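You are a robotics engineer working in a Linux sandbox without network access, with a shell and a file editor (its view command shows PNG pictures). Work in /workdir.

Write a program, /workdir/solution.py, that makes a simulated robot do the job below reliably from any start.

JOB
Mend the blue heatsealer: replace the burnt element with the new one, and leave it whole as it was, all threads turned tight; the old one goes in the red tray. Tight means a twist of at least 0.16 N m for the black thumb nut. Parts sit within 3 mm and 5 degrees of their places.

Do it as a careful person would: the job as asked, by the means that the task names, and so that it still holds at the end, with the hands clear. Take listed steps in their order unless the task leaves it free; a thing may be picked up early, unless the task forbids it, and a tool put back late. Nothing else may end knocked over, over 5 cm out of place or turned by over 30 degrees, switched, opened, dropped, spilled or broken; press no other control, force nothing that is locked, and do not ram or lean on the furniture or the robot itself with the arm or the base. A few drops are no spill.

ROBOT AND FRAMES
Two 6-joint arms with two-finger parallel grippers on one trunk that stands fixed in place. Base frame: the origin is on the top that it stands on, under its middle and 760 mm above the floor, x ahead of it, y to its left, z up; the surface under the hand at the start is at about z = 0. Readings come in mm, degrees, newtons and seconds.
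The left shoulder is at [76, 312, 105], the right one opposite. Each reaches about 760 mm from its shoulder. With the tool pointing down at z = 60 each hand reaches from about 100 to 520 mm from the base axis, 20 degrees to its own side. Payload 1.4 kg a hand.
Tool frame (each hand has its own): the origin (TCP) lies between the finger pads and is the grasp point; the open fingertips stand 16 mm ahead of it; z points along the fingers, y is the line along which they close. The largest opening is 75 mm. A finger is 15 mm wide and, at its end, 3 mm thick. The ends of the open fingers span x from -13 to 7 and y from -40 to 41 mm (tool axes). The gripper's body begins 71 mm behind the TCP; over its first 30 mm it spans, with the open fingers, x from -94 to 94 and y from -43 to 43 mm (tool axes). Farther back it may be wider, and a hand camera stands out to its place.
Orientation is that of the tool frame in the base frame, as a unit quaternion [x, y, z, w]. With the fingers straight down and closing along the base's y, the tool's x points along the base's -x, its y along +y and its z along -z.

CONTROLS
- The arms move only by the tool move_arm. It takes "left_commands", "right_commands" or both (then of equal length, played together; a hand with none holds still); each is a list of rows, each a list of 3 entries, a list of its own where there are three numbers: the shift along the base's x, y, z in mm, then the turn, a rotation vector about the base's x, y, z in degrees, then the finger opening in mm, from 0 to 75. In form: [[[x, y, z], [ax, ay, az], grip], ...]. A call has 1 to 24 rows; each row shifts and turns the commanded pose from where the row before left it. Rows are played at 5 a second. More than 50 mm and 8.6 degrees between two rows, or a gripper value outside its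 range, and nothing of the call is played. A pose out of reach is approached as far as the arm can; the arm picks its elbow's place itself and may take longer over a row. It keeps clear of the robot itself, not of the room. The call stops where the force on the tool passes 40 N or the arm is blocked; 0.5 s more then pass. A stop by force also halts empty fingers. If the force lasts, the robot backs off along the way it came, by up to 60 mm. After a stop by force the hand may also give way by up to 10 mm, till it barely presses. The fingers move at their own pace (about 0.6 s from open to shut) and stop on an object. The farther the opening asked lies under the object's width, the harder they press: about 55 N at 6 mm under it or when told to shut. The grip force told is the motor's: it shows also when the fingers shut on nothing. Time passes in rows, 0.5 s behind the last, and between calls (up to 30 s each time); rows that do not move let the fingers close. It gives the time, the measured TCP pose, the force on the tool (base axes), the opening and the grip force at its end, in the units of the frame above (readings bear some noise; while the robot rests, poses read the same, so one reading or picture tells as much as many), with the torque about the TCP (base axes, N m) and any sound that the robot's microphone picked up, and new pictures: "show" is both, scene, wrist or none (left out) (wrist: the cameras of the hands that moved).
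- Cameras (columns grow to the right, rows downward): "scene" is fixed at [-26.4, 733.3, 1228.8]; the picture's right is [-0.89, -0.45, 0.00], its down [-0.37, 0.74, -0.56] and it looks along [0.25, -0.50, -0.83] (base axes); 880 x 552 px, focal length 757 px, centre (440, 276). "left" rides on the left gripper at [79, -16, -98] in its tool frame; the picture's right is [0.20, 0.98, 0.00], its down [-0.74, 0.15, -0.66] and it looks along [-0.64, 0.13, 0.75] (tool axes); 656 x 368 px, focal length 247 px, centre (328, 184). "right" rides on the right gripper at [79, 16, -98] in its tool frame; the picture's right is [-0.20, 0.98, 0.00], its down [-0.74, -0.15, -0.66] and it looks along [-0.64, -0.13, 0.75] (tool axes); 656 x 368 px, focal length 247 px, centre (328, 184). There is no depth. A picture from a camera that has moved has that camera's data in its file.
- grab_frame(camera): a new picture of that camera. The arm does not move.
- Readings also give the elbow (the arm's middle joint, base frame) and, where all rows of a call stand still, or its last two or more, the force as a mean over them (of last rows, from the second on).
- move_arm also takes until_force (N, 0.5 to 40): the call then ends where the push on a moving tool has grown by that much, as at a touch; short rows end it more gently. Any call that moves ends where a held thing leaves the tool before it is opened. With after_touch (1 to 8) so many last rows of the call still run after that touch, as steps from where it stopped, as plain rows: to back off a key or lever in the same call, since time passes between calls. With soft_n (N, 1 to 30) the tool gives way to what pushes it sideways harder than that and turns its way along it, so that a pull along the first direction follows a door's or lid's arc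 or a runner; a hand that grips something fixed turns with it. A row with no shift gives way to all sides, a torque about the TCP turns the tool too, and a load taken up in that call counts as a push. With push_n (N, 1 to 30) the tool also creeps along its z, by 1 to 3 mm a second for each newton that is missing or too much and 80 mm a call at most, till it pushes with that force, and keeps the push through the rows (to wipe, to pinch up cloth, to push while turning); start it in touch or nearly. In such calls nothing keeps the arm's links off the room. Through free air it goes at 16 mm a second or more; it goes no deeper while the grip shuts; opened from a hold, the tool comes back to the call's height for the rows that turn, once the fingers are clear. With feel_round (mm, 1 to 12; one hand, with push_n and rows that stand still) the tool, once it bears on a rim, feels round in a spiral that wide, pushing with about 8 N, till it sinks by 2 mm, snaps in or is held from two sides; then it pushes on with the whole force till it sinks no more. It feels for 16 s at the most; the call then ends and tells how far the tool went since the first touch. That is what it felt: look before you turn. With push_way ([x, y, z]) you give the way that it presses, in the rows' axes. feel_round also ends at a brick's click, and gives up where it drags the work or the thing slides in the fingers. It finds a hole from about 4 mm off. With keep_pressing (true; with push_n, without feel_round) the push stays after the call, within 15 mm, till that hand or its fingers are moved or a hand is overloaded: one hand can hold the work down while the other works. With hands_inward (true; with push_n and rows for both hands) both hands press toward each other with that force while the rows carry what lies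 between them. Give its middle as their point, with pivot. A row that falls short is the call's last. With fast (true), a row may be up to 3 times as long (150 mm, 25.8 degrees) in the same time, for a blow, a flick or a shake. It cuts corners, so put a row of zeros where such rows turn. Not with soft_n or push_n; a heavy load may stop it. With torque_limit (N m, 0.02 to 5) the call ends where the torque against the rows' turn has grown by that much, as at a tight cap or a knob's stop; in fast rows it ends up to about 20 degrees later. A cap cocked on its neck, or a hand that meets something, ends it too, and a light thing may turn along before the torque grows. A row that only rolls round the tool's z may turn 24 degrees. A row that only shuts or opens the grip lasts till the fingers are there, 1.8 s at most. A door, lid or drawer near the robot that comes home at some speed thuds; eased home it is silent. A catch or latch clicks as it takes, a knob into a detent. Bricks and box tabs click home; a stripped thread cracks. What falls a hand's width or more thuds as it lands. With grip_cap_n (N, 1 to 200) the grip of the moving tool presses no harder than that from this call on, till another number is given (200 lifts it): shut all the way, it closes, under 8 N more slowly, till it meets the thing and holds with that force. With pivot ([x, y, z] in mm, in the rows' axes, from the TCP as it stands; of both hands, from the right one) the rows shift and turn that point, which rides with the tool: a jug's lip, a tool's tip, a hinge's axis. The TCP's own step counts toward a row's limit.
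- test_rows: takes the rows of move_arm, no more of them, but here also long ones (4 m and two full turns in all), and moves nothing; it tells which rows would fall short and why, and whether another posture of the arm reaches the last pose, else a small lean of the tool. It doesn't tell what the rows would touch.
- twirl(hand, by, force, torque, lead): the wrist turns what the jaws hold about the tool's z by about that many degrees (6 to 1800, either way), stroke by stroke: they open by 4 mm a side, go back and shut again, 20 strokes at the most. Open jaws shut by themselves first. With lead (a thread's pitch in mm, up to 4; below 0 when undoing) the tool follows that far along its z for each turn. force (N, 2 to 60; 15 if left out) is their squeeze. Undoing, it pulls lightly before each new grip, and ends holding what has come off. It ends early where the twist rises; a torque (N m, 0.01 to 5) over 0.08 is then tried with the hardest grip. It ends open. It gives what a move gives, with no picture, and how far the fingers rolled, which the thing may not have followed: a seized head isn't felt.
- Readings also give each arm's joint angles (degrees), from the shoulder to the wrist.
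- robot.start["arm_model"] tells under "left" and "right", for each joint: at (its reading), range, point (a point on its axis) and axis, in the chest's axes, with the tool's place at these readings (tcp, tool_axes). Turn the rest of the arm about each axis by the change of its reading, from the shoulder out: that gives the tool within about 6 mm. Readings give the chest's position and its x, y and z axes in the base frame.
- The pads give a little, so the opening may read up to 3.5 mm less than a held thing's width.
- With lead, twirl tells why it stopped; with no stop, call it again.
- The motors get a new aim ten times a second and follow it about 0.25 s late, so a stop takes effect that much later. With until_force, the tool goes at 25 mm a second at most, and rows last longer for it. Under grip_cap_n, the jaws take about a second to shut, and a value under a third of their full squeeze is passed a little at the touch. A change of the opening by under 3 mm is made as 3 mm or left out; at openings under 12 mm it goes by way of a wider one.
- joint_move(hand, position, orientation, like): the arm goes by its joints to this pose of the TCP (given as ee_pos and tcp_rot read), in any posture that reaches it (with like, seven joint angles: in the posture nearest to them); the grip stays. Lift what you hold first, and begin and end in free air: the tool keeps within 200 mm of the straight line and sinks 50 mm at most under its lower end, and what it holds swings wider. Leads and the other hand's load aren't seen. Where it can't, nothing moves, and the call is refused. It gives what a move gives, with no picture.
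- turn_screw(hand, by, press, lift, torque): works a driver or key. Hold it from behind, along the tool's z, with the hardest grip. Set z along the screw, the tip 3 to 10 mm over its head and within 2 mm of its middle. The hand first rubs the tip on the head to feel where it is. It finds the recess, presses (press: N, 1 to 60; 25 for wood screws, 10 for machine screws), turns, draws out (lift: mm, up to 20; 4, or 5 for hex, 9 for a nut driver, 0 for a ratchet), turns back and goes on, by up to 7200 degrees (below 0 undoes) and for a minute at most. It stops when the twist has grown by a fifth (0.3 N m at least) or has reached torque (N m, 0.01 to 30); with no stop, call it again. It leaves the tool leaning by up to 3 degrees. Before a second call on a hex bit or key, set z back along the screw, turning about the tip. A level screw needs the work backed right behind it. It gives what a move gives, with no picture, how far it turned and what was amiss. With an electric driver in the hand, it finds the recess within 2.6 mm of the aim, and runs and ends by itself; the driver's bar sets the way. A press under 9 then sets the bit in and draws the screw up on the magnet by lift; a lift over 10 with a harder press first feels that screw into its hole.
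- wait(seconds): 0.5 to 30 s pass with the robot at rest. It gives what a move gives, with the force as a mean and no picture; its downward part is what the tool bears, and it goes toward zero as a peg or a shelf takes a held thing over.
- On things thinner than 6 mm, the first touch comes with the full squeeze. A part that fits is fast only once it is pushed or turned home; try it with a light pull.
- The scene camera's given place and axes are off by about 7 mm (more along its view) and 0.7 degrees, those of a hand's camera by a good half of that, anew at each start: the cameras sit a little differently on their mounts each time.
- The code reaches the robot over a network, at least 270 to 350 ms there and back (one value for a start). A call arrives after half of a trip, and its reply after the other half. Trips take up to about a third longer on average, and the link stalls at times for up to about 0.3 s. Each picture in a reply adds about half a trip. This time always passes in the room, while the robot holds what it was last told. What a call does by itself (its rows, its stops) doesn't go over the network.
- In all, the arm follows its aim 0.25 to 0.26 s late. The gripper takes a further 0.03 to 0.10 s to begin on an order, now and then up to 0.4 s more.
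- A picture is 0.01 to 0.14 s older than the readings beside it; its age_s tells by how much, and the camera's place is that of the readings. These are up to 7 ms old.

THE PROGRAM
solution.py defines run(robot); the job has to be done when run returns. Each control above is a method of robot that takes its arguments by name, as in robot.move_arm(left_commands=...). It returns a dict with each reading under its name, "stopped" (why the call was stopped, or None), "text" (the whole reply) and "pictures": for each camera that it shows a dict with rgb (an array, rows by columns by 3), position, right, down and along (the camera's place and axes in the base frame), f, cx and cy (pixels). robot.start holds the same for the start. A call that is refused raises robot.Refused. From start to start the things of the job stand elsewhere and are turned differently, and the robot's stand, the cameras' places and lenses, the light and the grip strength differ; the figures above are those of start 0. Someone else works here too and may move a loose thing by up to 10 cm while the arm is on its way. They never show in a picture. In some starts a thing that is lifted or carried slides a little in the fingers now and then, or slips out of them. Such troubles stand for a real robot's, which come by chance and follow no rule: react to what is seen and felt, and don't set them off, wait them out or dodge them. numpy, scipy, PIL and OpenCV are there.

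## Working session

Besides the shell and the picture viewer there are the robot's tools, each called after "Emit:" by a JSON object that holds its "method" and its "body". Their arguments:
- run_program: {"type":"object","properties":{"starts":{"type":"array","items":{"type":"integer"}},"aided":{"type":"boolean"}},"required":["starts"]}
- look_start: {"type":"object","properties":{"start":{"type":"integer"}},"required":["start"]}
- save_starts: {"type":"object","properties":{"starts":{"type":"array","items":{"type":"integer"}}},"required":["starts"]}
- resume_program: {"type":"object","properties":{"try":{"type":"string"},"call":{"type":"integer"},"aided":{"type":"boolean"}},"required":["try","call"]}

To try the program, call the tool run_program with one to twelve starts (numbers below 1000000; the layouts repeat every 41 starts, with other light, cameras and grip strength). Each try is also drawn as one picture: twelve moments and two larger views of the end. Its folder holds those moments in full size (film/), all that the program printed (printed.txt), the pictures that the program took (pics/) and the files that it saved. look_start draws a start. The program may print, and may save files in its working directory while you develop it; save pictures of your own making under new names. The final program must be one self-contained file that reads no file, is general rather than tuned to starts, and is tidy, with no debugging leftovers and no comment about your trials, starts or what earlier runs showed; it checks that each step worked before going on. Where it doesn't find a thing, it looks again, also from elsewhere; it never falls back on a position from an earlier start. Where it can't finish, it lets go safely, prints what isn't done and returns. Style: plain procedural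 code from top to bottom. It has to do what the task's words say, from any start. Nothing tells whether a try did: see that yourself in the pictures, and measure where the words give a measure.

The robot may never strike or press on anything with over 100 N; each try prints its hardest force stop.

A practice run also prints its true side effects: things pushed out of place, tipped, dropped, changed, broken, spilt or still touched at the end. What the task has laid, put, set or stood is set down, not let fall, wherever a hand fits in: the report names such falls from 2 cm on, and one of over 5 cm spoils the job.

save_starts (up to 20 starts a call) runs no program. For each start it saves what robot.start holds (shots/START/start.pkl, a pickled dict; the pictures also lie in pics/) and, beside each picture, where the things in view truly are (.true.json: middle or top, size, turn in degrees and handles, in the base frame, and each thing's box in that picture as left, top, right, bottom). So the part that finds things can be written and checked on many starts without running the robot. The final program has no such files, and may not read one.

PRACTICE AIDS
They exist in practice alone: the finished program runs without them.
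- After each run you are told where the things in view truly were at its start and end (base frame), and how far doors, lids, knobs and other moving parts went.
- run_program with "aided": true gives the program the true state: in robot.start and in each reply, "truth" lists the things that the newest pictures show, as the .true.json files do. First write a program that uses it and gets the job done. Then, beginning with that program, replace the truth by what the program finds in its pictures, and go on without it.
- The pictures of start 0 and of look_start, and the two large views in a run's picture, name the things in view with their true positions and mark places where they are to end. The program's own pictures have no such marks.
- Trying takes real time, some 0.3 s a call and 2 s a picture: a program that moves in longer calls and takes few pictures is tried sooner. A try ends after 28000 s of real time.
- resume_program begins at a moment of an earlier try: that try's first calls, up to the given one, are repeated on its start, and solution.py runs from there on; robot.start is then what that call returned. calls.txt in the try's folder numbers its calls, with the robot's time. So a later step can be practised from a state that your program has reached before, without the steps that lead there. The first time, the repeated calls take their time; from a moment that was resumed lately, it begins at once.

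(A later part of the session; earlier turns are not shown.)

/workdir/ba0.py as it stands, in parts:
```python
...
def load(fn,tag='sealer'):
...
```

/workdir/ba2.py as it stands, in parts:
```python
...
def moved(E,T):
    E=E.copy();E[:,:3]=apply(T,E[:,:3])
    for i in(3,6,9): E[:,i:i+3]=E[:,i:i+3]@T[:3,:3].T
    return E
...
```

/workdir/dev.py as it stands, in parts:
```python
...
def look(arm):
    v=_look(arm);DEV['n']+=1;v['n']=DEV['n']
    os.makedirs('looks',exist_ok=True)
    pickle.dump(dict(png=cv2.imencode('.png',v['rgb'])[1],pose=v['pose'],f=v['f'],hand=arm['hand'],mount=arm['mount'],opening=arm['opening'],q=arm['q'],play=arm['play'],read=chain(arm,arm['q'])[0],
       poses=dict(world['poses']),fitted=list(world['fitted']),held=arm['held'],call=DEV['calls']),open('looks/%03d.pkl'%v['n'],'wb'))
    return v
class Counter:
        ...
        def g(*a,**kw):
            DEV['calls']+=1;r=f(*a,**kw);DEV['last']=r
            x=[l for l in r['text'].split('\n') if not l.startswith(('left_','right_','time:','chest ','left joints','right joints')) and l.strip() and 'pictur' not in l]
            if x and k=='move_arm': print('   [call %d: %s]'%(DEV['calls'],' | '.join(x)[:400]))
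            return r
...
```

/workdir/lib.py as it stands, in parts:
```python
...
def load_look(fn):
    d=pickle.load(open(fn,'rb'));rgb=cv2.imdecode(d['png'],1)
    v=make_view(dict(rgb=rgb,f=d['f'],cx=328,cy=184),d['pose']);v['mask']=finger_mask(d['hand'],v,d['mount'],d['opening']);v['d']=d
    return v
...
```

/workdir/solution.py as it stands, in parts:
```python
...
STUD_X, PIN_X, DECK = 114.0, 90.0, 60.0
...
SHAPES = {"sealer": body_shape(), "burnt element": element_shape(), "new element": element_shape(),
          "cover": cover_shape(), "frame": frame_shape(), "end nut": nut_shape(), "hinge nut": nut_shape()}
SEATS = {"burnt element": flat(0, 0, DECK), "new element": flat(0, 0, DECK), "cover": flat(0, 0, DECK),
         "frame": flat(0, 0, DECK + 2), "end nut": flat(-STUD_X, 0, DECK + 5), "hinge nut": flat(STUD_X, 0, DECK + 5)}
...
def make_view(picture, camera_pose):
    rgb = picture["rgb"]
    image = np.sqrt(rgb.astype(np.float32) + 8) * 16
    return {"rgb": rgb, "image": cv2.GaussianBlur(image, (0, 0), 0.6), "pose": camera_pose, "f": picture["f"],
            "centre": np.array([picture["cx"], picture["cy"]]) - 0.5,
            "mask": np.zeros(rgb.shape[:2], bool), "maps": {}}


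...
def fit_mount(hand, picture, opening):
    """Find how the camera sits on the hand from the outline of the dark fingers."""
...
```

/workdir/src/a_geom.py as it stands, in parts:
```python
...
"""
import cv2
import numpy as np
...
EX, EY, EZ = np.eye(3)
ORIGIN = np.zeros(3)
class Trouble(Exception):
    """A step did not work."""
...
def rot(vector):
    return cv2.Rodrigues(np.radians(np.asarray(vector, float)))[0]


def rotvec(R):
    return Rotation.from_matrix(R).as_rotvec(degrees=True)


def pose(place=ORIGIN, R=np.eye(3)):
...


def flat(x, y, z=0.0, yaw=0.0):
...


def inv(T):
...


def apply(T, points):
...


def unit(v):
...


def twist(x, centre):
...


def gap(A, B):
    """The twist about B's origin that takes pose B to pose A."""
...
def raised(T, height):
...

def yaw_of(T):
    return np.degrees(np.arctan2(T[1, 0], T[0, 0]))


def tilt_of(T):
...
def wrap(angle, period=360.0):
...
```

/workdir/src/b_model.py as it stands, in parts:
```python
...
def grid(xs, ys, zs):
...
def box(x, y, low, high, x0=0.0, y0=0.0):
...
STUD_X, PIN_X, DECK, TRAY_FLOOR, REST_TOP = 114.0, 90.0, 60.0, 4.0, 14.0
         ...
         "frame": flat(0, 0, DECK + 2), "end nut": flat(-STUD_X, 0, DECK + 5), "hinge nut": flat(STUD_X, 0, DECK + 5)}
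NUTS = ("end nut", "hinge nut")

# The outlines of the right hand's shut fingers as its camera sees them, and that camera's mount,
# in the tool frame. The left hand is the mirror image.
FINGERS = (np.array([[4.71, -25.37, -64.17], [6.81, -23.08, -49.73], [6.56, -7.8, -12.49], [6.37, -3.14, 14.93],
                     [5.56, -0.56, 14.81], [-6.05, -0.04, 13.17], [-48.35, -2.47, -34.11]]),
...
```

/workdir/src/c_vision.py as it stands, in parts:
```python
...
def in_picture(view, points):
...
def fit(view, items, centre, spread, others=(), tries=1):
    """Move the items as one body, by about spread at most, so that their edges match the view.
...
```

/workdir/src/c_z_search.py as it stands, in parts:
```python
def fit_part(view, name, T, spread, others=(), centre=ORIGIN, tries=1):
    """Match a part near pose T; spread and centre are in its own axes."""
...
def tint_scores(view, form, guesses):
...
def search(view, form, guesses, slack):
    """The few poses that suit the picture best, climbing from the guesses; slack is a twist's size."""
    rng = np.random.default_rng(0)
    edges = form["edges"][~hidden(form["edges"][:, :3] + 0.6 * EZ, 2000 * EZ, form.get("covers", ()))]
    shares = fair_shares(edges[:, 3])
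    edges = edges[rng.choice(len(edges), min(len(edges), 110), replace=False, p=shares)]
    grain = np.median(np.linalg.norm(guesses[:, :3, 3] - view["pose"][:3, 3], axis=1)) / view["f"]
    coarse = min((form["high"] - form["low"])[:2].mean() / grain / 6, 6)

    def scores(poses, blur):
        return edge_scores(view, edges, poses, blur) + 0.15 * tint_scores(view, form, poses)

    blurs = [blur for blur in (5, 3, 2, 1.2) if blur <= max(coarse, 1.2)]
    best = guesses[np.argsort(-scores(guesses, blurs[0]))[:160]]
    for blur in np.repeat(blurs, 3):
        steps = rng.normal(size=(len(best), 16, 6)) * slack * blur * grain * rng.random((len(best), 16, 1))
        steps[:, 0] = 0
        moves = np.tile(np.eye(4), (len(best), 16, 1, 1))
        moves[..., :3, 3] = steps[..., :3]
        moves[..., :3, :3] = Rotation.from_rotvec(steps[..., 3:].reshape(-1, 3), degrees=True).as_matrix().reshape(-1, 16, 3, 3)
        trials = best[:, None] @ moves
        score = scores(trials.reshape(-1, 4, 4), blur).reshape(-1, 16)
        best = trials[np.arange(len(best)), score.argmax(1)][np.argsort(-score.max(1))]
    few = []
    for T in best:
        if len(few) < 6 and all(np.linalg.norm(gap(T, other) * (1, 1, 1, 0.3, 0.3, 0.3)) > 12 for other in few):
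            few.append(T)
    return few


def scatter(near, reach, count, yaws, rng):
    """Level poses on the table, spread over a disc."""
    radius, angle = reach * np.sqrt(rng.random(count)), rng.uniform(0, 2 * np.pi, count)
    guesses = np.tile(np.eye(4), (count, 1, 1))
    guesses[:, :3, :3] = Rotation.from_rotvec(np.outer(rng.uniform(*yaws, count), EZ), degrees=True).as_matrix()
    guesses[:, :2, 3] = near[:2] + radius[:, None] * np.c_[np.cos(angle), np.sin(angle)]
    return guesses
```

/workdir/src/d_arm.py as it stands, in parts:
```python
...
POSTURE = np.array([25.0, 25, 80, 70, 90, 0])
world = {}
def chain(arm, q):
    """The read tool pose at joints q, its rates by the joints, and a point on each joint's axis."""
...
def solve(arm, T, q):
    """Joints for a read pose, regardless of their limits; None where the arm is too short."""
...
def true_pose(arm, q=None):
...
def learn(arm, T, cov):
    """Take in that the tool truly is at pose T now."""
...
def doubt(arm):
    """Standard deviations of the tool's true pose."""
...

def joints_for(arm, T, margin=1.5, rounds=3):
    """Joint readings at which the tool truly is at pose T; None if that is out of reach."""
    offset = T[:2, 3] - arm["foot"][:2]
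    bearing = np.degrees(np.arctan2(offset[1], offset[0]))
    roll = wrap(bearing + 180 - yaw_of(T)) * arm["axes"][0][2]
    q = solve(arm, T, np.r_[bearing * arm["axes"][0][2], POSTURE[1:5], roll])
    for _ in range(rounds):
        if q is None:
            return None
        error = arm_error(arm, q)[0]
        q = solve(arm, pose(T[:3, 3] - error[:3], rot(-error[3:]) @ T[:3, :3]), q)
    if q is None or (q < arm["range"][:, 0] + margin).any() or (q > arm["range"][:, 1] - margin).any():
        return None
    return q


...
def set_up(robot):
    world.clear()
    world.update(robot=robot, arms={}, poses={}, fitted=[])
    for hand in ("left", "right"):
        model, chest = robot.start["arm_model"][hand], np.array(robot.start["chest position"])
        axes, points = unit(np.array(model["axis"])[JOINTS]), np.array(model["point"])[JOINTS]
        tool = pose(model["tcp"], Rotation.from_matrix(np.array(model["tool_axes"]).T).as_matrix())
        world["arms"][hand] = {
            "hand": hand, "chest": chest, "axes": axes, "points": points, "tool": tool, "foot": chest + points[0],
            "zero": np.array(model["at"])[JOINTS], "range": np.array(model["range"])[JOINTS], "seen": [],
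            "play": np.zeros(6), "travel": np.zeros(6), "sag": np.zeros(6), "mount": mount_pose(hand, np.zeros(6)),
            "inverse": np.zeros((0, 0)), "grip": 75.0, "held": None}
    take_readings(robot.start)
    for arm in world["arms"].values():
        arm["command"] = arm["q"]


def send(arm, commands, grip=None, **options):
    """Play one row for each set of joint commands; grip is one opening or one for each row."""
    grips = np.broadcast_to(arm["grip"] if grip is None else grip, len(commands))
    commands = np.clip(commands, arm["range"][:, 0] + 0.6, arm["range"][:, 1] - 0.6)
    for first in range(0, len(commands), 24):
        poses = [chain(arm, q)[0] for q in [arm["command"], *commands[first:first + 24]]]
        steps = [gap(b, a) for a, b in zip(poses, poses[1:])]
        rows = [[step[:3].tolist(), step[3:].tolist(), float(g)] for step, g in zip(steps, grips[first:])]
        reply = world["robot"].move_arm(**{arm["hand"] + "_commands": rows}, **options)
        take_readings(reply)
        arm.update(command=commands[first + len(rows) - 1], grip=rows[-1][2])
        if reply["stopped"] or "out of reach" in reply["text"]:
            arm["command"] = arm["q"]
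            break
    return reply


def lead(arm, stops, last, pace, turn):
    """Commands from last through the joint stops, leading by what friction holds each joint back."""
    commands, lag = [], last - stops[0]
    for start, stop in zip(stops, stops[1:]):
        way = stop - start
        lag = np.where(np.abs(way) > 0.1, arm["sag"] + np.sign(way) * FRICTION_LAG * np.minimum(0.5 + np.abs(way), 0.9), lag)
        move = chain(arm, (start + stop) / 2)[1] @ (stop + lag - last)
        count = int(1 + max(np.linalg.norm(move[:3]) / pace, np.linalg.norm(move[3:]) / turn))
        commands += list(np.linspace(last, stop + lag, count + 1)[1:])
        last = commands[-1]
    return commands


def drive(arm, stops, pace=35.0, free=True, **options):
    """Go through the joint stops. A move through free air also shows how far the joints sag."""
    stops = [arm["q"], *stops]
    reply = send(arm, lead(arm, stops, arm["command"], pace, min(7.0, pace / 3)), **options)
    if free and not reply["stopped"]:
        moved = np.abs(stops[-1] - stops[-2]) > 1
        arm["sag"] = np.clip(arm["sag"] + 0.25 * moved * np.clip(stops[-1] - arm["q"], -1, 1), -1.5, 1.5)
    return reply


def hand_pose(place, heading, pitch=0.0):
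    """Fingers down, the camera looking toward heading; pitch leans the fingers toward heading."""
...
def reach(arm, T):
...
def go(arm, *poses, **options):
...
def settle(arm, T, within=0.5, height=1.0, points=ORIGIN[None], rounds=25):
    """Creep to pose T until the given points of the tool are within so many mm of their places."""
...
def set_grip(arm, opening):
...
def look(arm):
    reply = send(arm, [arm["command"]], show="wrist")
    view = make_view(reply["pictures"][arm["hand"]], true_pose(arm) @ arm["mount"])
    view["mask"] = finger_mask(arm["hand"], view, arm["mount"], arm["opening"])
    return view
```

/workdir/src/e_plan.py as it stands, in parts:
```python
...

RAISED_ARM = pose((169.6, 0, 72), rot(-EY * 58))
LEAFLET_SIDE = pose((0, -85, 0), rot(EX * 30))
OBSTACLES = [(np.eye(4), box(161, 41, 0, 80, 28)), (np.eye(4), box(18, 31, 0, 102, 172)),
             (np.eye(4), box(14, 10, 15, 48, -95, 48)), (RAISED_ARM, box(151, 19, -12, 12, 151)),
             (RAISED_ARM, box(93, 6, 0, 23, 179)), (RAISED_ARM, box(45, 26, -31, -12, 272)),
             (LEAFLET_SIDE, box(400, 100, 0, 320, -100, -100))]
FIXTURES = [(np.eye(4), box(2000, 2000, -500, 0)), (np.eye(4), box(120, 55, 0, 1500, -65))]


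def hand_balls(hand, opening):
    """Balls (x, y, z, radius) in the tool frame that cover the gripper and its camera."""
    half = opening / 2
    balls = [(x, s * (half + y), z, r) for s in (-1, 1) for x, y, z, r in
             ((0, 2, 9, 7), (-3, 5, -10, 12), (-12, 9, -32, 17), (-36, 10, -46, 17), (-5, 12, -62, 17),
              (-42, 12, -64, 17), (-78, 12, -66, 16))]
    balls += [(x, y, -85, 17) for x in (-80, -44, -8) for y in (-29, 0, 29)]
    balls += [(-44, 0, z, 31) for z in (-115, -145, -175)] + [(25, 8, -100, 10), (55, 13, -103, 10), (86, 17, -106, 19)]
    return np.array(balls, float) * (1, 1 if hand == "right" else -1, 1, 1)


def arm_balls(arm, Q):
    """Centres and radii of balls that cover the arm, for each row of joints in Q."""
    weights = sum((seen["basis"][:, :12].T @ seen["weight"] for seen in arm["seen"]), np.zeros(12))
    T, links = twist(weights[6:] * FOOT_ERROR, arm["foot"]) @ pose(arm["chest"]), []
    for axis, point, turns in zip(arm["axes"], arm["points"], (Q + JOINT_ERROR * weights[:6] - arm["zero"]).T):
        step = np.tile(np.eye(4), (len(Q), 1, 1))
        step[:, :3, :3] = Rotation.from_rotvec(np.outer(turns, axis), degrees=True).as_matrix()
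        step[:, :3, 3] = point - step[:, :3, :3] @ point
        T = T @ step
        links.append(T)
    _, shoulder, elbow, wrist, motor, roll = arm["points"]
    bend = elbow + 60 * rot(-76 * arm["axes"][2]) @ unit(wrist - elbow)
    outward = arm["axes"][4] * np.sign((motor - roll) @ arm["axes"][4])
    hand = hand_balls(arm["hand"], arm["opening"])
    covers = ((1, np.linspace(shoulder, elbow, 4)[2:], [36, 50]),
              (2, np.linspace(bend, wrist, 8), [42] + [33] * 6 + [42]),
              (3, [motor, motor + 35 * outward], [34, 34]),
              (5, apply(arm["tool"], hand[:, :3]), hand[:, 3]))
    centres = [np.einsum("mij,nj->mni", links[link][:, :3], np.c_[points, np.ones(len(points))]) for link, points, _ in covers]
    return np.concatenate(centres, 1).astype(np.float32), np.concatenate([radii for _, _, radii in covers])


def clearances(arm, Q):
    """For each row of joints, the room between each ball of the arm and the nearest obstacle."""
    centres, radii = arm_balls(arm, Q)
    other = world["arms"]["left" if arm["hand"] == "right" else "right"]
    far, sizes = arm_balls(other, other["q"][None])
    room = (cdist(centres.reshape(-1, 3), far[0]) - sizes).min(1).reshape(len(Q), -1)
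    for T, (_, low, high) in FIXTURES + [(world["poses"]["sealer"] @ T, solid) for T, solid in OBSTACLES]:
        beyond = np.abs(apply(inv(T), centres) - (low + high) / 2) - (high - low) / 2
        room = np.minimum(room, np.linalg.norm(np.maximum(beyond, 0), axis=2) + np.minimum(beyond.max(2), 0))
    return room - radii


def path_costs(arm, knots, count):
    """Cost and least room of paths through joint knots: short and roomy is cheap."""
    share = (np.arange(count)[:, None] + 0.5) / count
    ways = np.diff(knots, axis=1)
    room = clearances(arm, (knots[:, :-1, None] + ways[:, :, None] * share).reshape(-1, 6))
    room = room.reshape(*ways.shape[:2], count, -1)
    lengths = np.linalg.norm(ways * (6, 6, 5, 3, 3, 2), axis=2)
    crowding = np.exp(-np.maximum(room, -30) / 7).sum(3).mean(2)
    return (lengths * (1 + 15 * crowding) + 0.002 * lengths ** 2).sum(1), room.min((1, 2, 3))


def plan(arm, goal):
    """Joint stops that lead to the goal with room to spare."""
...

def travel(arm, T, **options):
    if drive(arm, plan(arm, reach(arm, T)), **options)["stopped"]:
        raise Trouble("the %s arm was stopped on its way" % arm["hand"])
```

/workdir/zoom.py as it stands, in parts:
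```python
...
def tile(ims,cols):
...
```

```bash
cd /workdir && cat > src/e_see.py <<'EOF'
# ---------------------------------------------------------------- seeing the things
# world["poses"] holds the things whose poses are known, world["near"] where each was last, and
# world["fitted"] the parts that sit on the sealer.

def note(name, T):
    world["poses"][name] = world["near"][name] = T


def forget(name):
    world["poses"].pop(name, None)
    if name in world["fitted"]:
        world["fitted"].remove(name)


def items(names):
    return [(SHAPES[name], world["poses"][name]) for name in names]


def all_but(*names):
    return [name for name in world["poses"] if name not in names]


def seat_of(name):
    return world["poses"]["sealer"] @ SEATS[name]


def place_sealer(T):
    """Note the sealer, standing level, with what is fitted to it."""
    T = flat(*T[:2, 3], 0, yaw_of(T))
    move = T @ inv(world["poses"].get("sealer", np.eye(4)))
    for name in world["fitted"]:
        note(name, move @ world["poses"].get(name, SEATS[name]))
    note("sealer", T)


def search_sealer(view, near, reach):
    """The sealer's pose as this view has it, or None."""
    parts = [(SHAPES[name], SEATS.get(name, np.eye(4))) for name in ["sealer"] + world["fitted"]]
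    edges = np.concatenate([np.c_[apply(T, form["edges"][:, :3]), form["edges"][:, 3:]] for form, T in parts])
    whole, hits = dict(SHAPES["sealer"], edges=edges, covers=parts), []
    guesses = scatter(near, reach, 30000, (0, 180), np.random.default_rng(0))
    for T in search(view, whole, guesses, np.array([1.5, 1, 0.5, 0.2, 0.15, 0.5])):
        found = fit(view, [(form, T @ at) for form, at in parts], T[:3, 3], [8, 8, 8, 2.5, 2.5, 2.5], tries=2)
        if found["share"] > 0.68 and found["count"] > 200:
            hits.append((found["score"], found["move"] @ T))
    return max(hits, key=lambda hit: hit[0])[1] if hits else None


def match_sealer(view, tool, spread):
    shown = ["sealer"] + world["fitted"]
    return fit(view, items(shown), tool[:3, 3], spread, items(all_but(*shown)), 1 + int(spread[:3].max() / 3))


def sight_sealer(arm, view):
    """Correct the arm's error, and the view, by the sealer. Tells whether it was seen."""
    tool, sealer = true_pose(arm), world["poses"]["sealer"]
    spread = np.minimum(1.2 * doubt(arm) + np.repeat([1.0, 0.3], 3), np.repeat([12, 3], 3))
    found = match_sealer(view, tool, spread)
    least = 50 if arm["seen"] else 200
    if found["share"] < 0.68 and in_picture(view, apply(sealer, grid((-100, 0, 100), [0], [DECK]))).sum() > 1:
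        seen = search_sealer(view, sealer[:3, 3], 130)
        if seen is None:
            return False
        if len(arm["seen"]) > 3 and np.linalg.norm(gap(seen, sealer)[:2]) > 8:
            place_sealer(seen)
        else:
            tool = sealer @ inv(seen) @ tool
        found = match_sealer(dict(view, pose=tool @ arm["mount"]), tool, np.minimum(spread, np.repeat([3, 1], 3)))
    if found["share"] < 0.68 or found["count"] < least:
        return False
    learn(arm, inv(found["move"]) @ tool, found["cov"])
    view["pose"] = true_pose(arm) @ arm["mount"]
    return True


def sight_held(arm, view):
    """Measure how the held part lies in the fingers, in which it can slide and swivel."""
    name, tool = arm["held"], true_pose(arm)
    T, centre = tool @ arm["hold"], inv(arm["hold"])[:3, 3]
    spread = np.array([2.5, 0.6, 2, 0.8, 2.5, 0.4])
    found = fit_part(view, name, T, spread, items(all_but(name)), centre)
    if found["share"] < 0.8:
        found = fit_part(view, name, T, spread * (4, 1, 3, 1, 4, 1), items(all_but(name)), centre, 3)
    if found["share"] > 0.6:
        arm["hold"] = inv(tool) @ found["pose"]
    note(name, tool @ arm["hold"])
    return found["share"] > 0.6


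def sight(arm):
    view = look(arm)
    if arm["held"]:
        note(arm["held"], true_pose(arm) @ arm["hold"])
    view["sealer"] = sight_sealer(arm, view)
    view["held"] = arm["held"] and sight_held(arm, view)
    return view


def convincing(view, name, found):
    return (found["share"] > (0.6 if name == "tray" else 0.7) and found["count"] > (22 if name in NUTS else 70)
            and tint_scores(view, SHAPES[name], found["pose"][None])[0] > 0.2)


def check_part(view, name, wide=1.0):
    """Measure a part near where it should be. Tells whether it is there."""
    spread = np.array([3, 3, 1.5, 1.5, 1.5, 1] if name in NUTS else [3, 3, 1.5, 1.5, 1, 1.5]) * wide
    found = fit_part(view, name, world["poses"][name], spread, items(all_but(name)), tries=2)
    if convincing(view, name, found):
        note(name, found["pose"])
    return convincing(view, name, found)


def lying_guesses(name, near, reach, rng):
    """Poses in which a part may lie: mostly level and upright, else on a side or aslant on something."""
    guesses, half = scatter(near, reach, 30000, (0, 360), rng), (SHAPES[name]["high"] - SHAPES[name]["low"]) / 2
    if name == "tray":
        return guesses
    count = len(guesses)
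    roll = rng.choice([0, 0, 0, 0, 90, 180] if half[1] < 15 else [0], count)
    pitch = rng.uniform(0, 35, count) * (rng.random(count) < 0.3)
    x, y, _ = apply(inv(world["poses"]["sealer"]), guesses[:, :3, 3]).T
    level = DECK * ((np.abs(y) < 42) & (np.abs(x - 25) < 160)) + rng.uniform(0, 20, count) * (rng.random(count) < 0.5)
    lie = np.tile(np.eye(4), (count, 1, 1))
    lie[:, :3, :3] = Rotation.from_euler("xy", np.c_[roll, pitch], degrees=True).as_matrix()
    lie[:, 2, 3] = level + np.abs(lie[:, 2, :3]) @ half
    return guesses @ lie @ pose(-EZ * half[2])


def search_part(view, name, reach):
    """Search the view for a part around where it was last. Tells whether it was found."""
    guesses = lying_guesses(name, world["near"][name][:3, 3], reach, np.random.default_rng(0))
    slack = np.array([1, 1, 0.7, 2, 2, 2] if name in NUTS else [1.5, 1, 0.7, 1.5, 0.5, 0.6])
    hits = []
    for T in search(view, SHAPES[name], guesses, slack):
        found = fit_part(view, name, T, [5, 4, 5, 6, 6 if name in NUTS else 3, 3], items(all_but(name)), tries=2)
        T = found["pose"]
        twins = [other for other in all_but(name) if other.split()[-1] == name.split()[-1]]
        if (convincing(view, name, found) and apply(T, SHAPES[name]["skin"])[:, 2].min() > -12
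                and all(np.linalg.norm(gap(T, world["poses"][twin])[:2]) > 15 for twin in twins)):
            hits.append(found)
    if hits:
        note(name, max(hits, key=lambda hit: hit["score"])["pose"])
    return bool(hits)


EOF
cat > t10.py <<'EOF'
from lib import *
import time
rng=np.random.default_rng(int(sys.argv[1]))
_c=convincing;LOG=[]
def convincing(view,name,found):
    LOG.append((found['score'],found['share'],found['count'],tint_scores(view,SHAPES[name],found['pose'][None])[0],found['pose']));return _c(view,name,found)
for n in [20,28,29,30,38,39,40,48,49,50,53,54,55][int(sys.argv[1])::2]:
    v=load_look('runs/013_start8/looks/%03d.pkl'%n);d=v['d'];P=dict(d['poses']);P.pop('hinge nut');P.update({'tray':flat(390,-370),'end nut':flat(341,-256),'new element':flat(210,-230,14,90)})
    for name in P:
        if name=='sealer' or name in d['fitted'] and name!='cover': continue
        T=P[name];vis=in_picture(v,apply(T,SHAPES[name]['skin'])).mean()
        world.update(poses={k:P[k] for k in P if k in('sealer','new element','burnt element') and k!=name},near={name:flat(*rng.uniform(-70,70,2))@T},fitted=[]);LOG.clear();t=time.time()
        ok=search_part(v,name,130)
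        def right(A): g=gap(A,T);return np.linalg.norm(g[:3])<8 and tilt_of(A)<10
        LOG.sort(key=lambda r:-r[0]);tr=[r for r in LOG if right(r[4])][:1];fa=[r for r in LOG if not right(r[4])][:1]
        print(n,name,'vis %.1f'%vis,'%.1fs'%(time.time()-t),'none' if not ok else 'OK' if right(world['poses'][name]) else 'WRONG %s %.0f'%(gap(world['poses'][name],T)[:3].round(0),tilt_of(world['poses'][name])),['%.2f %.2f %d %.2f'%r[:4] for r in tr],'false',['%.2f %.2f %d %.2f'%r[:4] for r in fa])
EOF
export OMP_NUM_THREADS=1; python t10.py 0 > o0 & python t10.py 1 > o1; wait; cat o0 o1 | sort -k2,2 -k1,1n
```

```text
48 burnt element vis 1.0 1.4s WRONG [ 5. -6.  4.] 100 [] false []
49 burnt element vis 0.0 1.2s none [] false []
50 burnt element vis 0.9 1.6s WRONG [11.  2.  2.] 6 [] false []
53 burnt element vis 0.0 1.3s none [] false []
54 burnt element vis 1.0 1.6s OK [] false []
55 burnt element vis 0.0 1.3s none [] false []
20 cover vis 0.9 1.4s none [] false []
28 cover vis 0.9 1.2s none [] false []
29 cover vis 1.0 1.4s OK [] false []
30 cover vis 0.8 1.4s OK [] false []
38 cover vis 0.9 1.4s OK [] false []
39 cover vis 1.0 1.6s OK [] false []
40 cover vis 0.7 1.5s OK [] false []
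48 cover vis 0.0 1.1s none [] false []
49 cover vis 1.0 1.3s OK [] false []
50 cover vis 0.7 1.4s OK [] false []
53 cover vis 0.6 1.1s WRONG [ 4.  7. -6.] 5 [] false []
54 cover vis 0.8 1.2s none [] false []
55 cover vis 0.7 1.1s none [] false []
20 end nut vis 1.0 0.9s OK [] false []
28 end nut vis 0.0 0.9s none [] false []
29 end nut vis 0.0 0.9s none [] false []
30 end nut vis 1.0 1.0s OK [] false []
38 end nut vis 0.0 0.9s none [] false []
39 end nut vis 0.0 1.0s WRONG [108. 159.  31.] 113 [] false []
40 end nut vis 1.0 1.1s OK [] false []
48 end nut vis 1.0 1.0s OK [] false []
49 end nut vis 0.0 1.0s WRONG [-54. 132.   6.] 95 [] false []
50 end nut vis 1.0 1.1s OK [] false []
53 end nut vis 1.0 0.9s WRONG [-5. -2.  6.] 3 [] false []
54 end nut vis 1.0 1.0s OK [] false []
55 end nut vis 1.0 0.9s OK [] false []
28 frame vis 0.9 1.5s OK [] false []
29 frame vis 0.6 1.3s OK [] false []
30 frame vis 0.0 1.7s none [] false []
38 frame vis 0.7 1.4s OK [] false []
39 frame vis 1.0 1.4s OK [] false []
40 frame vis 0.0 1.4s none [] false []
48 frame vis 0.0 0.8s none [] false []
49 frame vis 1.0 1.4s OK [] false []
50 frame vis 0.0 1.4s none [] false []
53 frame vis 0.4 1.2s none [] false []
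54 frame vis 1.0 1.6s OK [] false []
55 frame vis 0.3 1.1s none [] false []
20 new element vis 0.0 1.2s none [] false []
28 new element vis 0.0 1.0s none [] false []
29 new element vis 0.2 1.3s none [] false []
30 new element vis 0.0 1.1s none [] false []
38 new element vis 0.0 1.2s none [] false []
39 new element vis 0.2 1.3s none [] false []
40 new element vis 0.0 1.1s none [] false []
48 new element vis 0.0 1.4s none [] false []
49 new element vis 0.2 1.1s none [] false []
50 new element vis 0.0 1.3s none [] false []
53 new element vis 0.7 1.3s WRONG [  2.  11. -14.] 2 [] false []
54 new element vis 1.0 1.5s WRONG [1. 0. 6.] 179 [] false []
55 new element vis 0.9 1.4s WRONG [0. 0. 7.] 178 [] false []
20 tray vis 0.8 1.2s WRONG [ 3. -6. -5.] 1 [] false []
28 tray vis 0.0 0.8s none [] false []
29 tray vis 0.0 0.9s none [] false []
30 tray vis 0.8 1.2s WRONG [ 4. -5. -6.] 1 [] false []
38 tray vis 0.0 0.9s none [] false []
39 tray vis 0.0 0.8s none [] false []
40 tray vis 0.8 1.1s WRONG [ 8. -8. -9.] 0 [] false []
48 tray vis 0.8 1.2s WRONG [ 9. -2. -9.] 1 [] false []
49 tray vis 0.0 0.8s none [] false []
50 tray vis 0.8 1.3s OK [] false []
53 tray vis 0.0 0.9s none [] false []
54 tray vis 1.0 1.3s WRONG [24. -4. -8.] 1 [] false []
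55 tray vis 0.1 1.2s none [] false []
```

```bash
cd /workdir && cat > t11.py <<'EOF'
from lib import *
for n,name,T in [(54,'new element',flat(210,-230,14,90)),(55,'new element',flat(210,-230,14,90)),(56,'new element',flat(210,-230,14,90)),(57,'new element',flat(210,-230,14,90)),(47,'burnt element',flat(390,-370,4)),(48,'burnt element',flat(390,-370,4)),(41,'burnt element',flat(350,-62,60,90)),(46,'end nut',flat(341,-256)),(47,'end nut',flat(341,-256)),(48,'end nut',flat(341,-256)),(40,'end nut',flat(341,-256))]:
    v=load_look('runs/013_start8/looks/%03d.pkl'%n);out=[]
    h=SHAPES[name]['high'][2]/2
    for roll in(0,90,180):
        f=fit_part(v,name,T@twist(np.r_[0,0,0,roll,0,0],EZ*h),[4,4,4,4,3,3],tries=2);out.append('%d: %.2f %.2f %d'%(roll,f['score'],f['share'],f['count']))
    print(n,name,out)
EOF
python t11.py
```

```text
54 new element ['0: 0.81 0.84 192', '90: 0.58 0.64 117', '180: 0.96 0.98 181']
55 new element ['0: 0.85 0.88 195', '90: 0.68 0.76 118', '180: 0.93 0.96 161']
56 new element ['0: 0.88 0.93 203', '90: 0.69 0.74 119', '180: 0.90 0.95 158']
57 new element ['0: 0.88 0.92 200', '90: 0.73 0.80 98', '180: 0.89 0.93 157']
47 burnt element ['0: 0.86 0.91 183', '90: 0.83 0.87 106', '180: 0.92 0.97 143']
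48 burnt element ['0: 0.87 0.91 191', '90: 0.78 0.84 126', '180: 0.96 1.00 154']
41 burnt element ['0: 0.89 0.93 194', '90: 0.76 0.79 99', '180: 0.88 0.91 150']
46 end nut ['0: 0.77 0.84 60', '90: 0.30 0.35 24', '180: 0.46 0.51 32']
47 end nut ['0: 0.70 0.76 54', '90: 0.31 0.38 29', '180: 0.44 0.49 34']
48 end nut ['0: 0.94 0.97 58', '90: 0.54 0.62 31', '180: 0.76 0.79 46']
40 end nut ['0: 0.93 0.96 58', '90: 0.48 0.53 31', '180: 0.76 0.79 47']
```

```bash
cd /workdir && python - <<'EOF'
s=open('src/a_geom.py').read()
s=s.replace('''def yaw_of(T):''','''def level(T):
    return flat(*T[:3, 3], yaw_of(T))


def yaw_of(T):''')
open('src/a_geom.py','w').write(s)

s=open('src/d_arm.py').read()
s=s.replace('''    offset = T[:2, 3] - arm["foot"][:2]
    bearing = np.degrees(np.arctan2(offset[1], offset[0]))
    roll = wrap(bearing + 180 - yaw_of(T)) * arm["axes"][0][2]
    q = solve(arm, T, np.r_[bearing * arm["axes"][0][2], POSTURE[1:5], roll])
''','''    way = bearing(arm, T[:3, 3])
    q = solve(arm, T, np.r_[way, POSTURE[1:5], wrap(way + 180 - yaw_of(T))])
''')
s=s.replace('''def joints_for(''','''def bearing(arm, point):
    return np.degrees(np.arctan2(point[1] - arm["foot"][1], point[0] - arm["foot"][0]))


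def joints_for(''')
s=s.replace('''world.update(robot=robot, arms={}, poses={}, fitted=[])''','''world.update(robot=robot, arms={}, poses={}, near={}, fallen=set(), refuted=[], fixtures=[], turns={}, busy=None,
                 fitted=["burnt element", "cover", "frame", "end nut", "hinge nut"])''')
s=s.replace('''"grip": 75.0, "held": None}''','''"grip": 75.0, "held": None, "hold": None}''')
s=s.replace('''        if reply["stopped"] or "out of reach" in reply["text"]:
            arm["command"] = arm["q"]
            break
    return reply
''','''        if reply["stopped"] or "out of reach" in reply["text"]:
            arm["command"] = arm["q"]
        check_hold(arm, reply["stopped"] or "")
        if "out of reach" in reply["text"]:
            raise Trouble("the %s hand fell short" % arm["hand"])
        if reply["stopped"]:
            break
    return reply


def check_hold(arm, stop):
    name = arm["held"]
    if name:
        note(name, true_pose(arm) @ arm["hold"])
        if "left the tool" in stop or arm["opening"] < GRIPS[name][0] - 5:
            arm["held"] = None
            world["fallen"].add(name)
            forget(name)
            raise Trouble("the %s slipped out of the fingers" % name)
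''')
s=s.replace('''    if free and not reply["stopped"]:
        moved''','''    if reply["stopped"]:
        raise Trouble("the %s arm was stopped on its way" % arm["hand"])
    if free:
        moved''')
s=s.replace('''    reply = send(arm, [arm["command"]], show="wrist")
    view = make_view(''','''    reply = send(arm, [arm["command"]], show="wrist")
    view = make_view(''')
open('src/d_arm.py','w').write(s)

s=open('src/b_model.py').read()
s=s.replace('''NUTS = ("end nut", "hinge nut")
''','''NUTS = ("end nut", "hinge nut")
# Where a part is gripped: its width there, and the grasp point's height and place along it.
GRIPS = {"frame": (48, 18.5, -50), "cover": (17, 20, -45), "burnt element": (12, 18.3, -45),
         "new element": (12, 18.3, -45), "end nut": (24.5, 23.5, 0), "hinge nut": (24.5, 23.5, 0)}
''')
open('src/b_model.py','w').write(s)

s=open('src/c_z_search.py').read()
a=s.index('def scatter(')
s=s[:a]+'''def scatter(view, near, reach, heights, yaws=(0, 360)):
    """Level poses at the given heights, spread over the part of a disc that the view shows."""
    rng = np.random.default_rng(0)
    radius, angle = reach * np.sqrt(rng.random(200000)), rng.uniform(0, 2 * np.pi, 200000)
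    places = np.c_[near[0] + radius * np.cos(angle), near[1] + radius * np.sin(angle), rng.choice(heights, 200000)]
    places = places[in_picture(dict(view, mask=view["mask"] & False), places)][:40000]
    guesses = np.tile(np.eye(4), (len(places), 1, 1))
    guesses[:, :3, :3] = Rotation.from_rotvec(np.outer(rng.uniform(*yaws, len(places)), EZ), degrees=True).as_matrix()
    guesses[:, :3, 3] = places
    return guesses


'''
s=s.replace('''    rng = np.random.default_rng(0)
    edges = form["edges"][~hidden''','''    if len(guesses) < 200:
        return []
    rng = np.random.default_rng(0)
    edges = form["edges"][~hidden''')
open('src/c_z_search.py','w').write(s)

s=open('src/e_see.py').read()
s=s.replace('''scatter(near, reach, 30000, (0, 180), np.random.default_rng(0))''','''scatter(view, near, reach, [0], (0, 180))''')
s=s.replace('''    if arm["held"]:
        note(arm["held"], true_pose(arm) @ arm["hold"])
    view["sealer"]''','''    view["sealer"]''')
a=s.index('def convincing(')
s=s[:a]+'''def convincing(view, name, found, least):
    return (found["share"] > least and found["count"] > (20 if name in NUTS else 60)
            and tint_scores(view, SHAPES[name], found["pose"][None])[0] > 0.15)


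def check_part(view, name, wide=1.0):
    """Measure a part near where it should be. Tells whether it is there."""
    spread = np.array([3, 3, 1.5, 1.5, 1.5, 1] if name in NUTS else [3, 3, 1.5, 1.5, 1, 1.5]) * wide
    if name == "tray":
        spread[2:5] = 1, 0.3, 0.3
    found = fit_part(view, name, world["poses"][name], spread, items(all_but(name)), tries=2)
    there = convincing(view, name, found, 0.62 if name in NUTS + ("tray",) else 0.72)
    if there:
        note(name, found["pose"])
    return there


def toppled(name, guesses):
    """The level guesses, put on a side, aslant or on top of something at random."""
    rng, count = np.random.default_rng(0), len(guesses)
    half = (SHAPES[name]["high"] - SHAPES[name]["low"]) / 2
    roll = rng.choice([0, 0, 90, 180] if name in NUTS else [0, 0, 90] if half[1] < 10 else [0], count)
    pitch = rng.uniform(0, 35, count) * (rng.random(count) < 0.5) * rng.random(count)
    x, y, _ = apply(inv(world["poses"]["sealer"]), guesses[:, :3, 3]).T
    ground = DECK * ((np.abs(y) < 42) & (np.abs(x - 25) < 160)) + rng.uniform(0, 20, count) * (rng.random(count) < 0.6)
    lie = np.tile(np.eye(4), (count, 1, 1))
    lie[:, :3, :3] = Rotation.from_euler("xy", np.c_[roll, pitch], degrees=True).as_matrix()
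    lie[:, 2, 3] = ground + np.abs(lie[:, 2, :3]) @ half - guesses[:, 2, 3]
    return guesses @ lie @ pose(-EZ * half[2])


def plausible(name, T):
    """Whether the part could rest there: on something, not in it, and not where it was sought in vain."""
    twins = [world["poses"][other][:3, 3] for other in all_but(name) if other.split()[-1] == name.split()[-1]]
    tried = [place for sought, place in world["refuted"] if sought == name and np.linalg.norm(place - T[:3, 3]) < 15]
    room = room_at(apply(T, SHAPES[name]["skin"]), [name, "leaflet"]).min()
    middle = room_at(apply(T, EZ[None] * SHAPES[name]["high"][2] / 2), [name, "leaflet"] + list(SEATS))[0]
    return (-9 < room < 9 and middle > -4 and len(tried) < 2
            and all(np.linalg.norm((twin - T[:3, 3])[:2]) > 15 for twin in twins))


def search_part(view, name, reach):
    """Search the view for a part around where it was last. Tells whether it was found."""
    heights = [0, REST_TOP] if name == "new element" else [0, TRAY_FLOOR] if name == "burnt element" else [0]
    guesses = scatter(view, world["near"][name][:3, 3], reach, heights)
    ways = [(guesses, [1.5, 1, 0.1, 0.05, 0.03, 0.6], [5, 4, 1.5, 1, 0.7, 3], 0.05)]
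    if name in world["fallen"]:
        pitch = 2 if name in NUTS else 0.5
        ways.append((toppled(name, guesses), [1.5, 1, 0.7, 1.5, pitch, 0.6], [5, 4, 5, 6, 2 + 2 * pitch, 3], 0))
    hits = []
    for guesses, slack, spread, bonus in ways:
        for T in search(view, SHAPES[name], guesses, np.array(slack)):
            found = fit_part(view, name, T, spread, items(all_but(name)), tries=2)
            if convincing(view, name, found, 0.66 if name == "tray" else 0.72) and plausible(name, found["pose"]):
                hits.append((found["score"] + bonus + 0.1 * np.log(found["count"]), found["pose"]))
    if hits:
        note(name, max(hits, key=lambda hit: hit[0])[1])
    return bool(hits)


def keep_track(view):
    """Follow the loose things in view that someone has moved."""
    for name in all_but("sealer", *world["fitted"], *[arm["held"] for arm in world["arms"].values()]):
        T = world["poses"][name]
        if in_picture(view, apply(T, SHAPES[name]["skin"])).mean() > 0.6:
            if fit_part(view, name, T, [3, 3, 2, 1, 1, 1.5], items(all_but(name)))["share"] < 0.45:
                search_part(view, name, 130)


'''
open('src/e_see.py','w').write(s)

s=open('src/e_plan.py').read()
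a=s.index('RAISED_ARM =');b=s.index('def hand_balls')
s=s[:a]+'''RAISED_ARM = pose((169.6, 0, 72), rot(-EY * 58))
SEALER_BULK = [(np.eye(4), solid) for solid in (
    box(161, 40, 0, DECK, 28), box(18, 31, 0, 102, 172), box(11, 6, 19, 42, -78, 46), box(2, 2, 0, 72, PIN_X),
    box(2, 2, 0, 72, -PIN_X), box(3, 3, 0, 78, STUD_X), box(3, 3, 0, 78, -STUD_X))]
SEALER_BULK += [(RAISED_ARM, solid) for solid in (
    box(151, 19, -12, 12, 151), box(93, 6, 0, 23, 179), box(45, 26, -31, -12, 272))]
LEAFLET = pose((0, -85, 0), rot(EX * 30)), box(280, 100, 0, 320, 20, -100)
ROBOT_BULK = [box(120, 55, 0, 1500, -65)] + [solid for s in (-1, 1) for solid in (
    box(48, 48, 0, 150, 70, s * 300), box(38, 100, 0, 6, 60, s * 300))]
FINGER_BALLS = 14


def room_at(points, skip=()):
    """The distance from each point to the nearest known thing, but for those named in skip."""
    poses = world["poses"]
    bulk = [(np.eye(4), solid) for solid in ROBOT_BULK] + [(T, solid) for name, T, solid in world["fixtures"] if name not in skip]
    for name in all_but(*skip):
        form = SHAPES[name]
        if name == "sealer":
            bulk += [(poses[name] @ T, solid) for T, solid in SEALER_BULK + [LEAFLET] * ("leaflet" not in skip)]
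        else:
            bulk += [(poses[name], solid) for solid in (form["solids"] if name == "tray" else [("box", form["low"], form["high"])])]
    room = points[..., 2] + 1000 * ("table" in skip)
    rows = points.reshape(-1, 3).T.astype(np.float32)
    for T, (_, low, high) in bulk:
        T = inv(T @ pose((low + high) / 2)).astype(np.float32)
        beyond = np.abs(T[:3, :3] @ rows + T[:3, 3:]) - np.float32((high - low) / 2)[:, None]
        distance = np.sqrt((np.maximum(beyond, 0) ** 2).sum(0)) + np.minimum(beyond.max(0), 0)
        room = np.minimum(room, distance.reshape(room.shape))
    return room


'''+s[b:]
s=s.replace('''def arm_balls(arm, Q):
    """Centres and radii of balls that cover the arm, for each row of joints in Q."""''','''def arm_balls(arm, Q, opening):
    """Centres and radii of balls that cover the arm from its fingers back, for each row of joints in Q."""''')
s=s.replace('''    hand = hand_balls(arm["hand"], arm["opening"])
    covers = ((1, np.linspace(shoulder, elbow, 4)[2:], [36, 50]),
              (2, np.linspace(bend, wrist, 8), [42] + [33] * 6 + [42]),
              (3, [motor, motor + 35 * outward], [34, 34]),
              (5, apply(arm["tool"], hand[:, :3]), hand[:, 3]))''','''    hand = hand_balls(arm["hand"], opening)
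    covers = ((5, apply(arm["tool"], hand[:, :3]), hand[:, 3]),
              (3, [motor, motor + 35 * outward], [34, 34]),
              (2, np.linspace(bend, wrist, 8), [42] + [33] * 6 + [42]),
              (1, np.linspace(shoulder, elbow, 4)[2:], [36, 50]))''')
a=s.index('def clearances');b=s.index('def path_costs')
s=s[:a]+'''def clearances(arm, Q, opening=None, skip=()):
    """For each row of joints, the room between each ball of the arm and the nearest obstacle."""
    centres, radii = arm_balls(arm, Q, opening or arm["opening"])
    other = world["arms"]["left" if arm["hand"] == "right" else "right"]
    far, sizes = arm_balls(other, other["q"][None], other["opening"])
    room = (cdist(centres.reshape(-1, 3), far[0]) - sizes).min(1).reshape(len(Q), -1)
    return np.minimum(room, room_at(centres, [arm["held"], *skip])) - radii


def usable(arm, tools, opening, skip=(), least=(-2, 6)):
    """Whether the hand can take these poses, with the least room at its fingers and elsewhere."""
    stops = []
    for T in tools:
        stops.append(joints_for(arm, T, 3))
        if stops[-1] is None:
            return False
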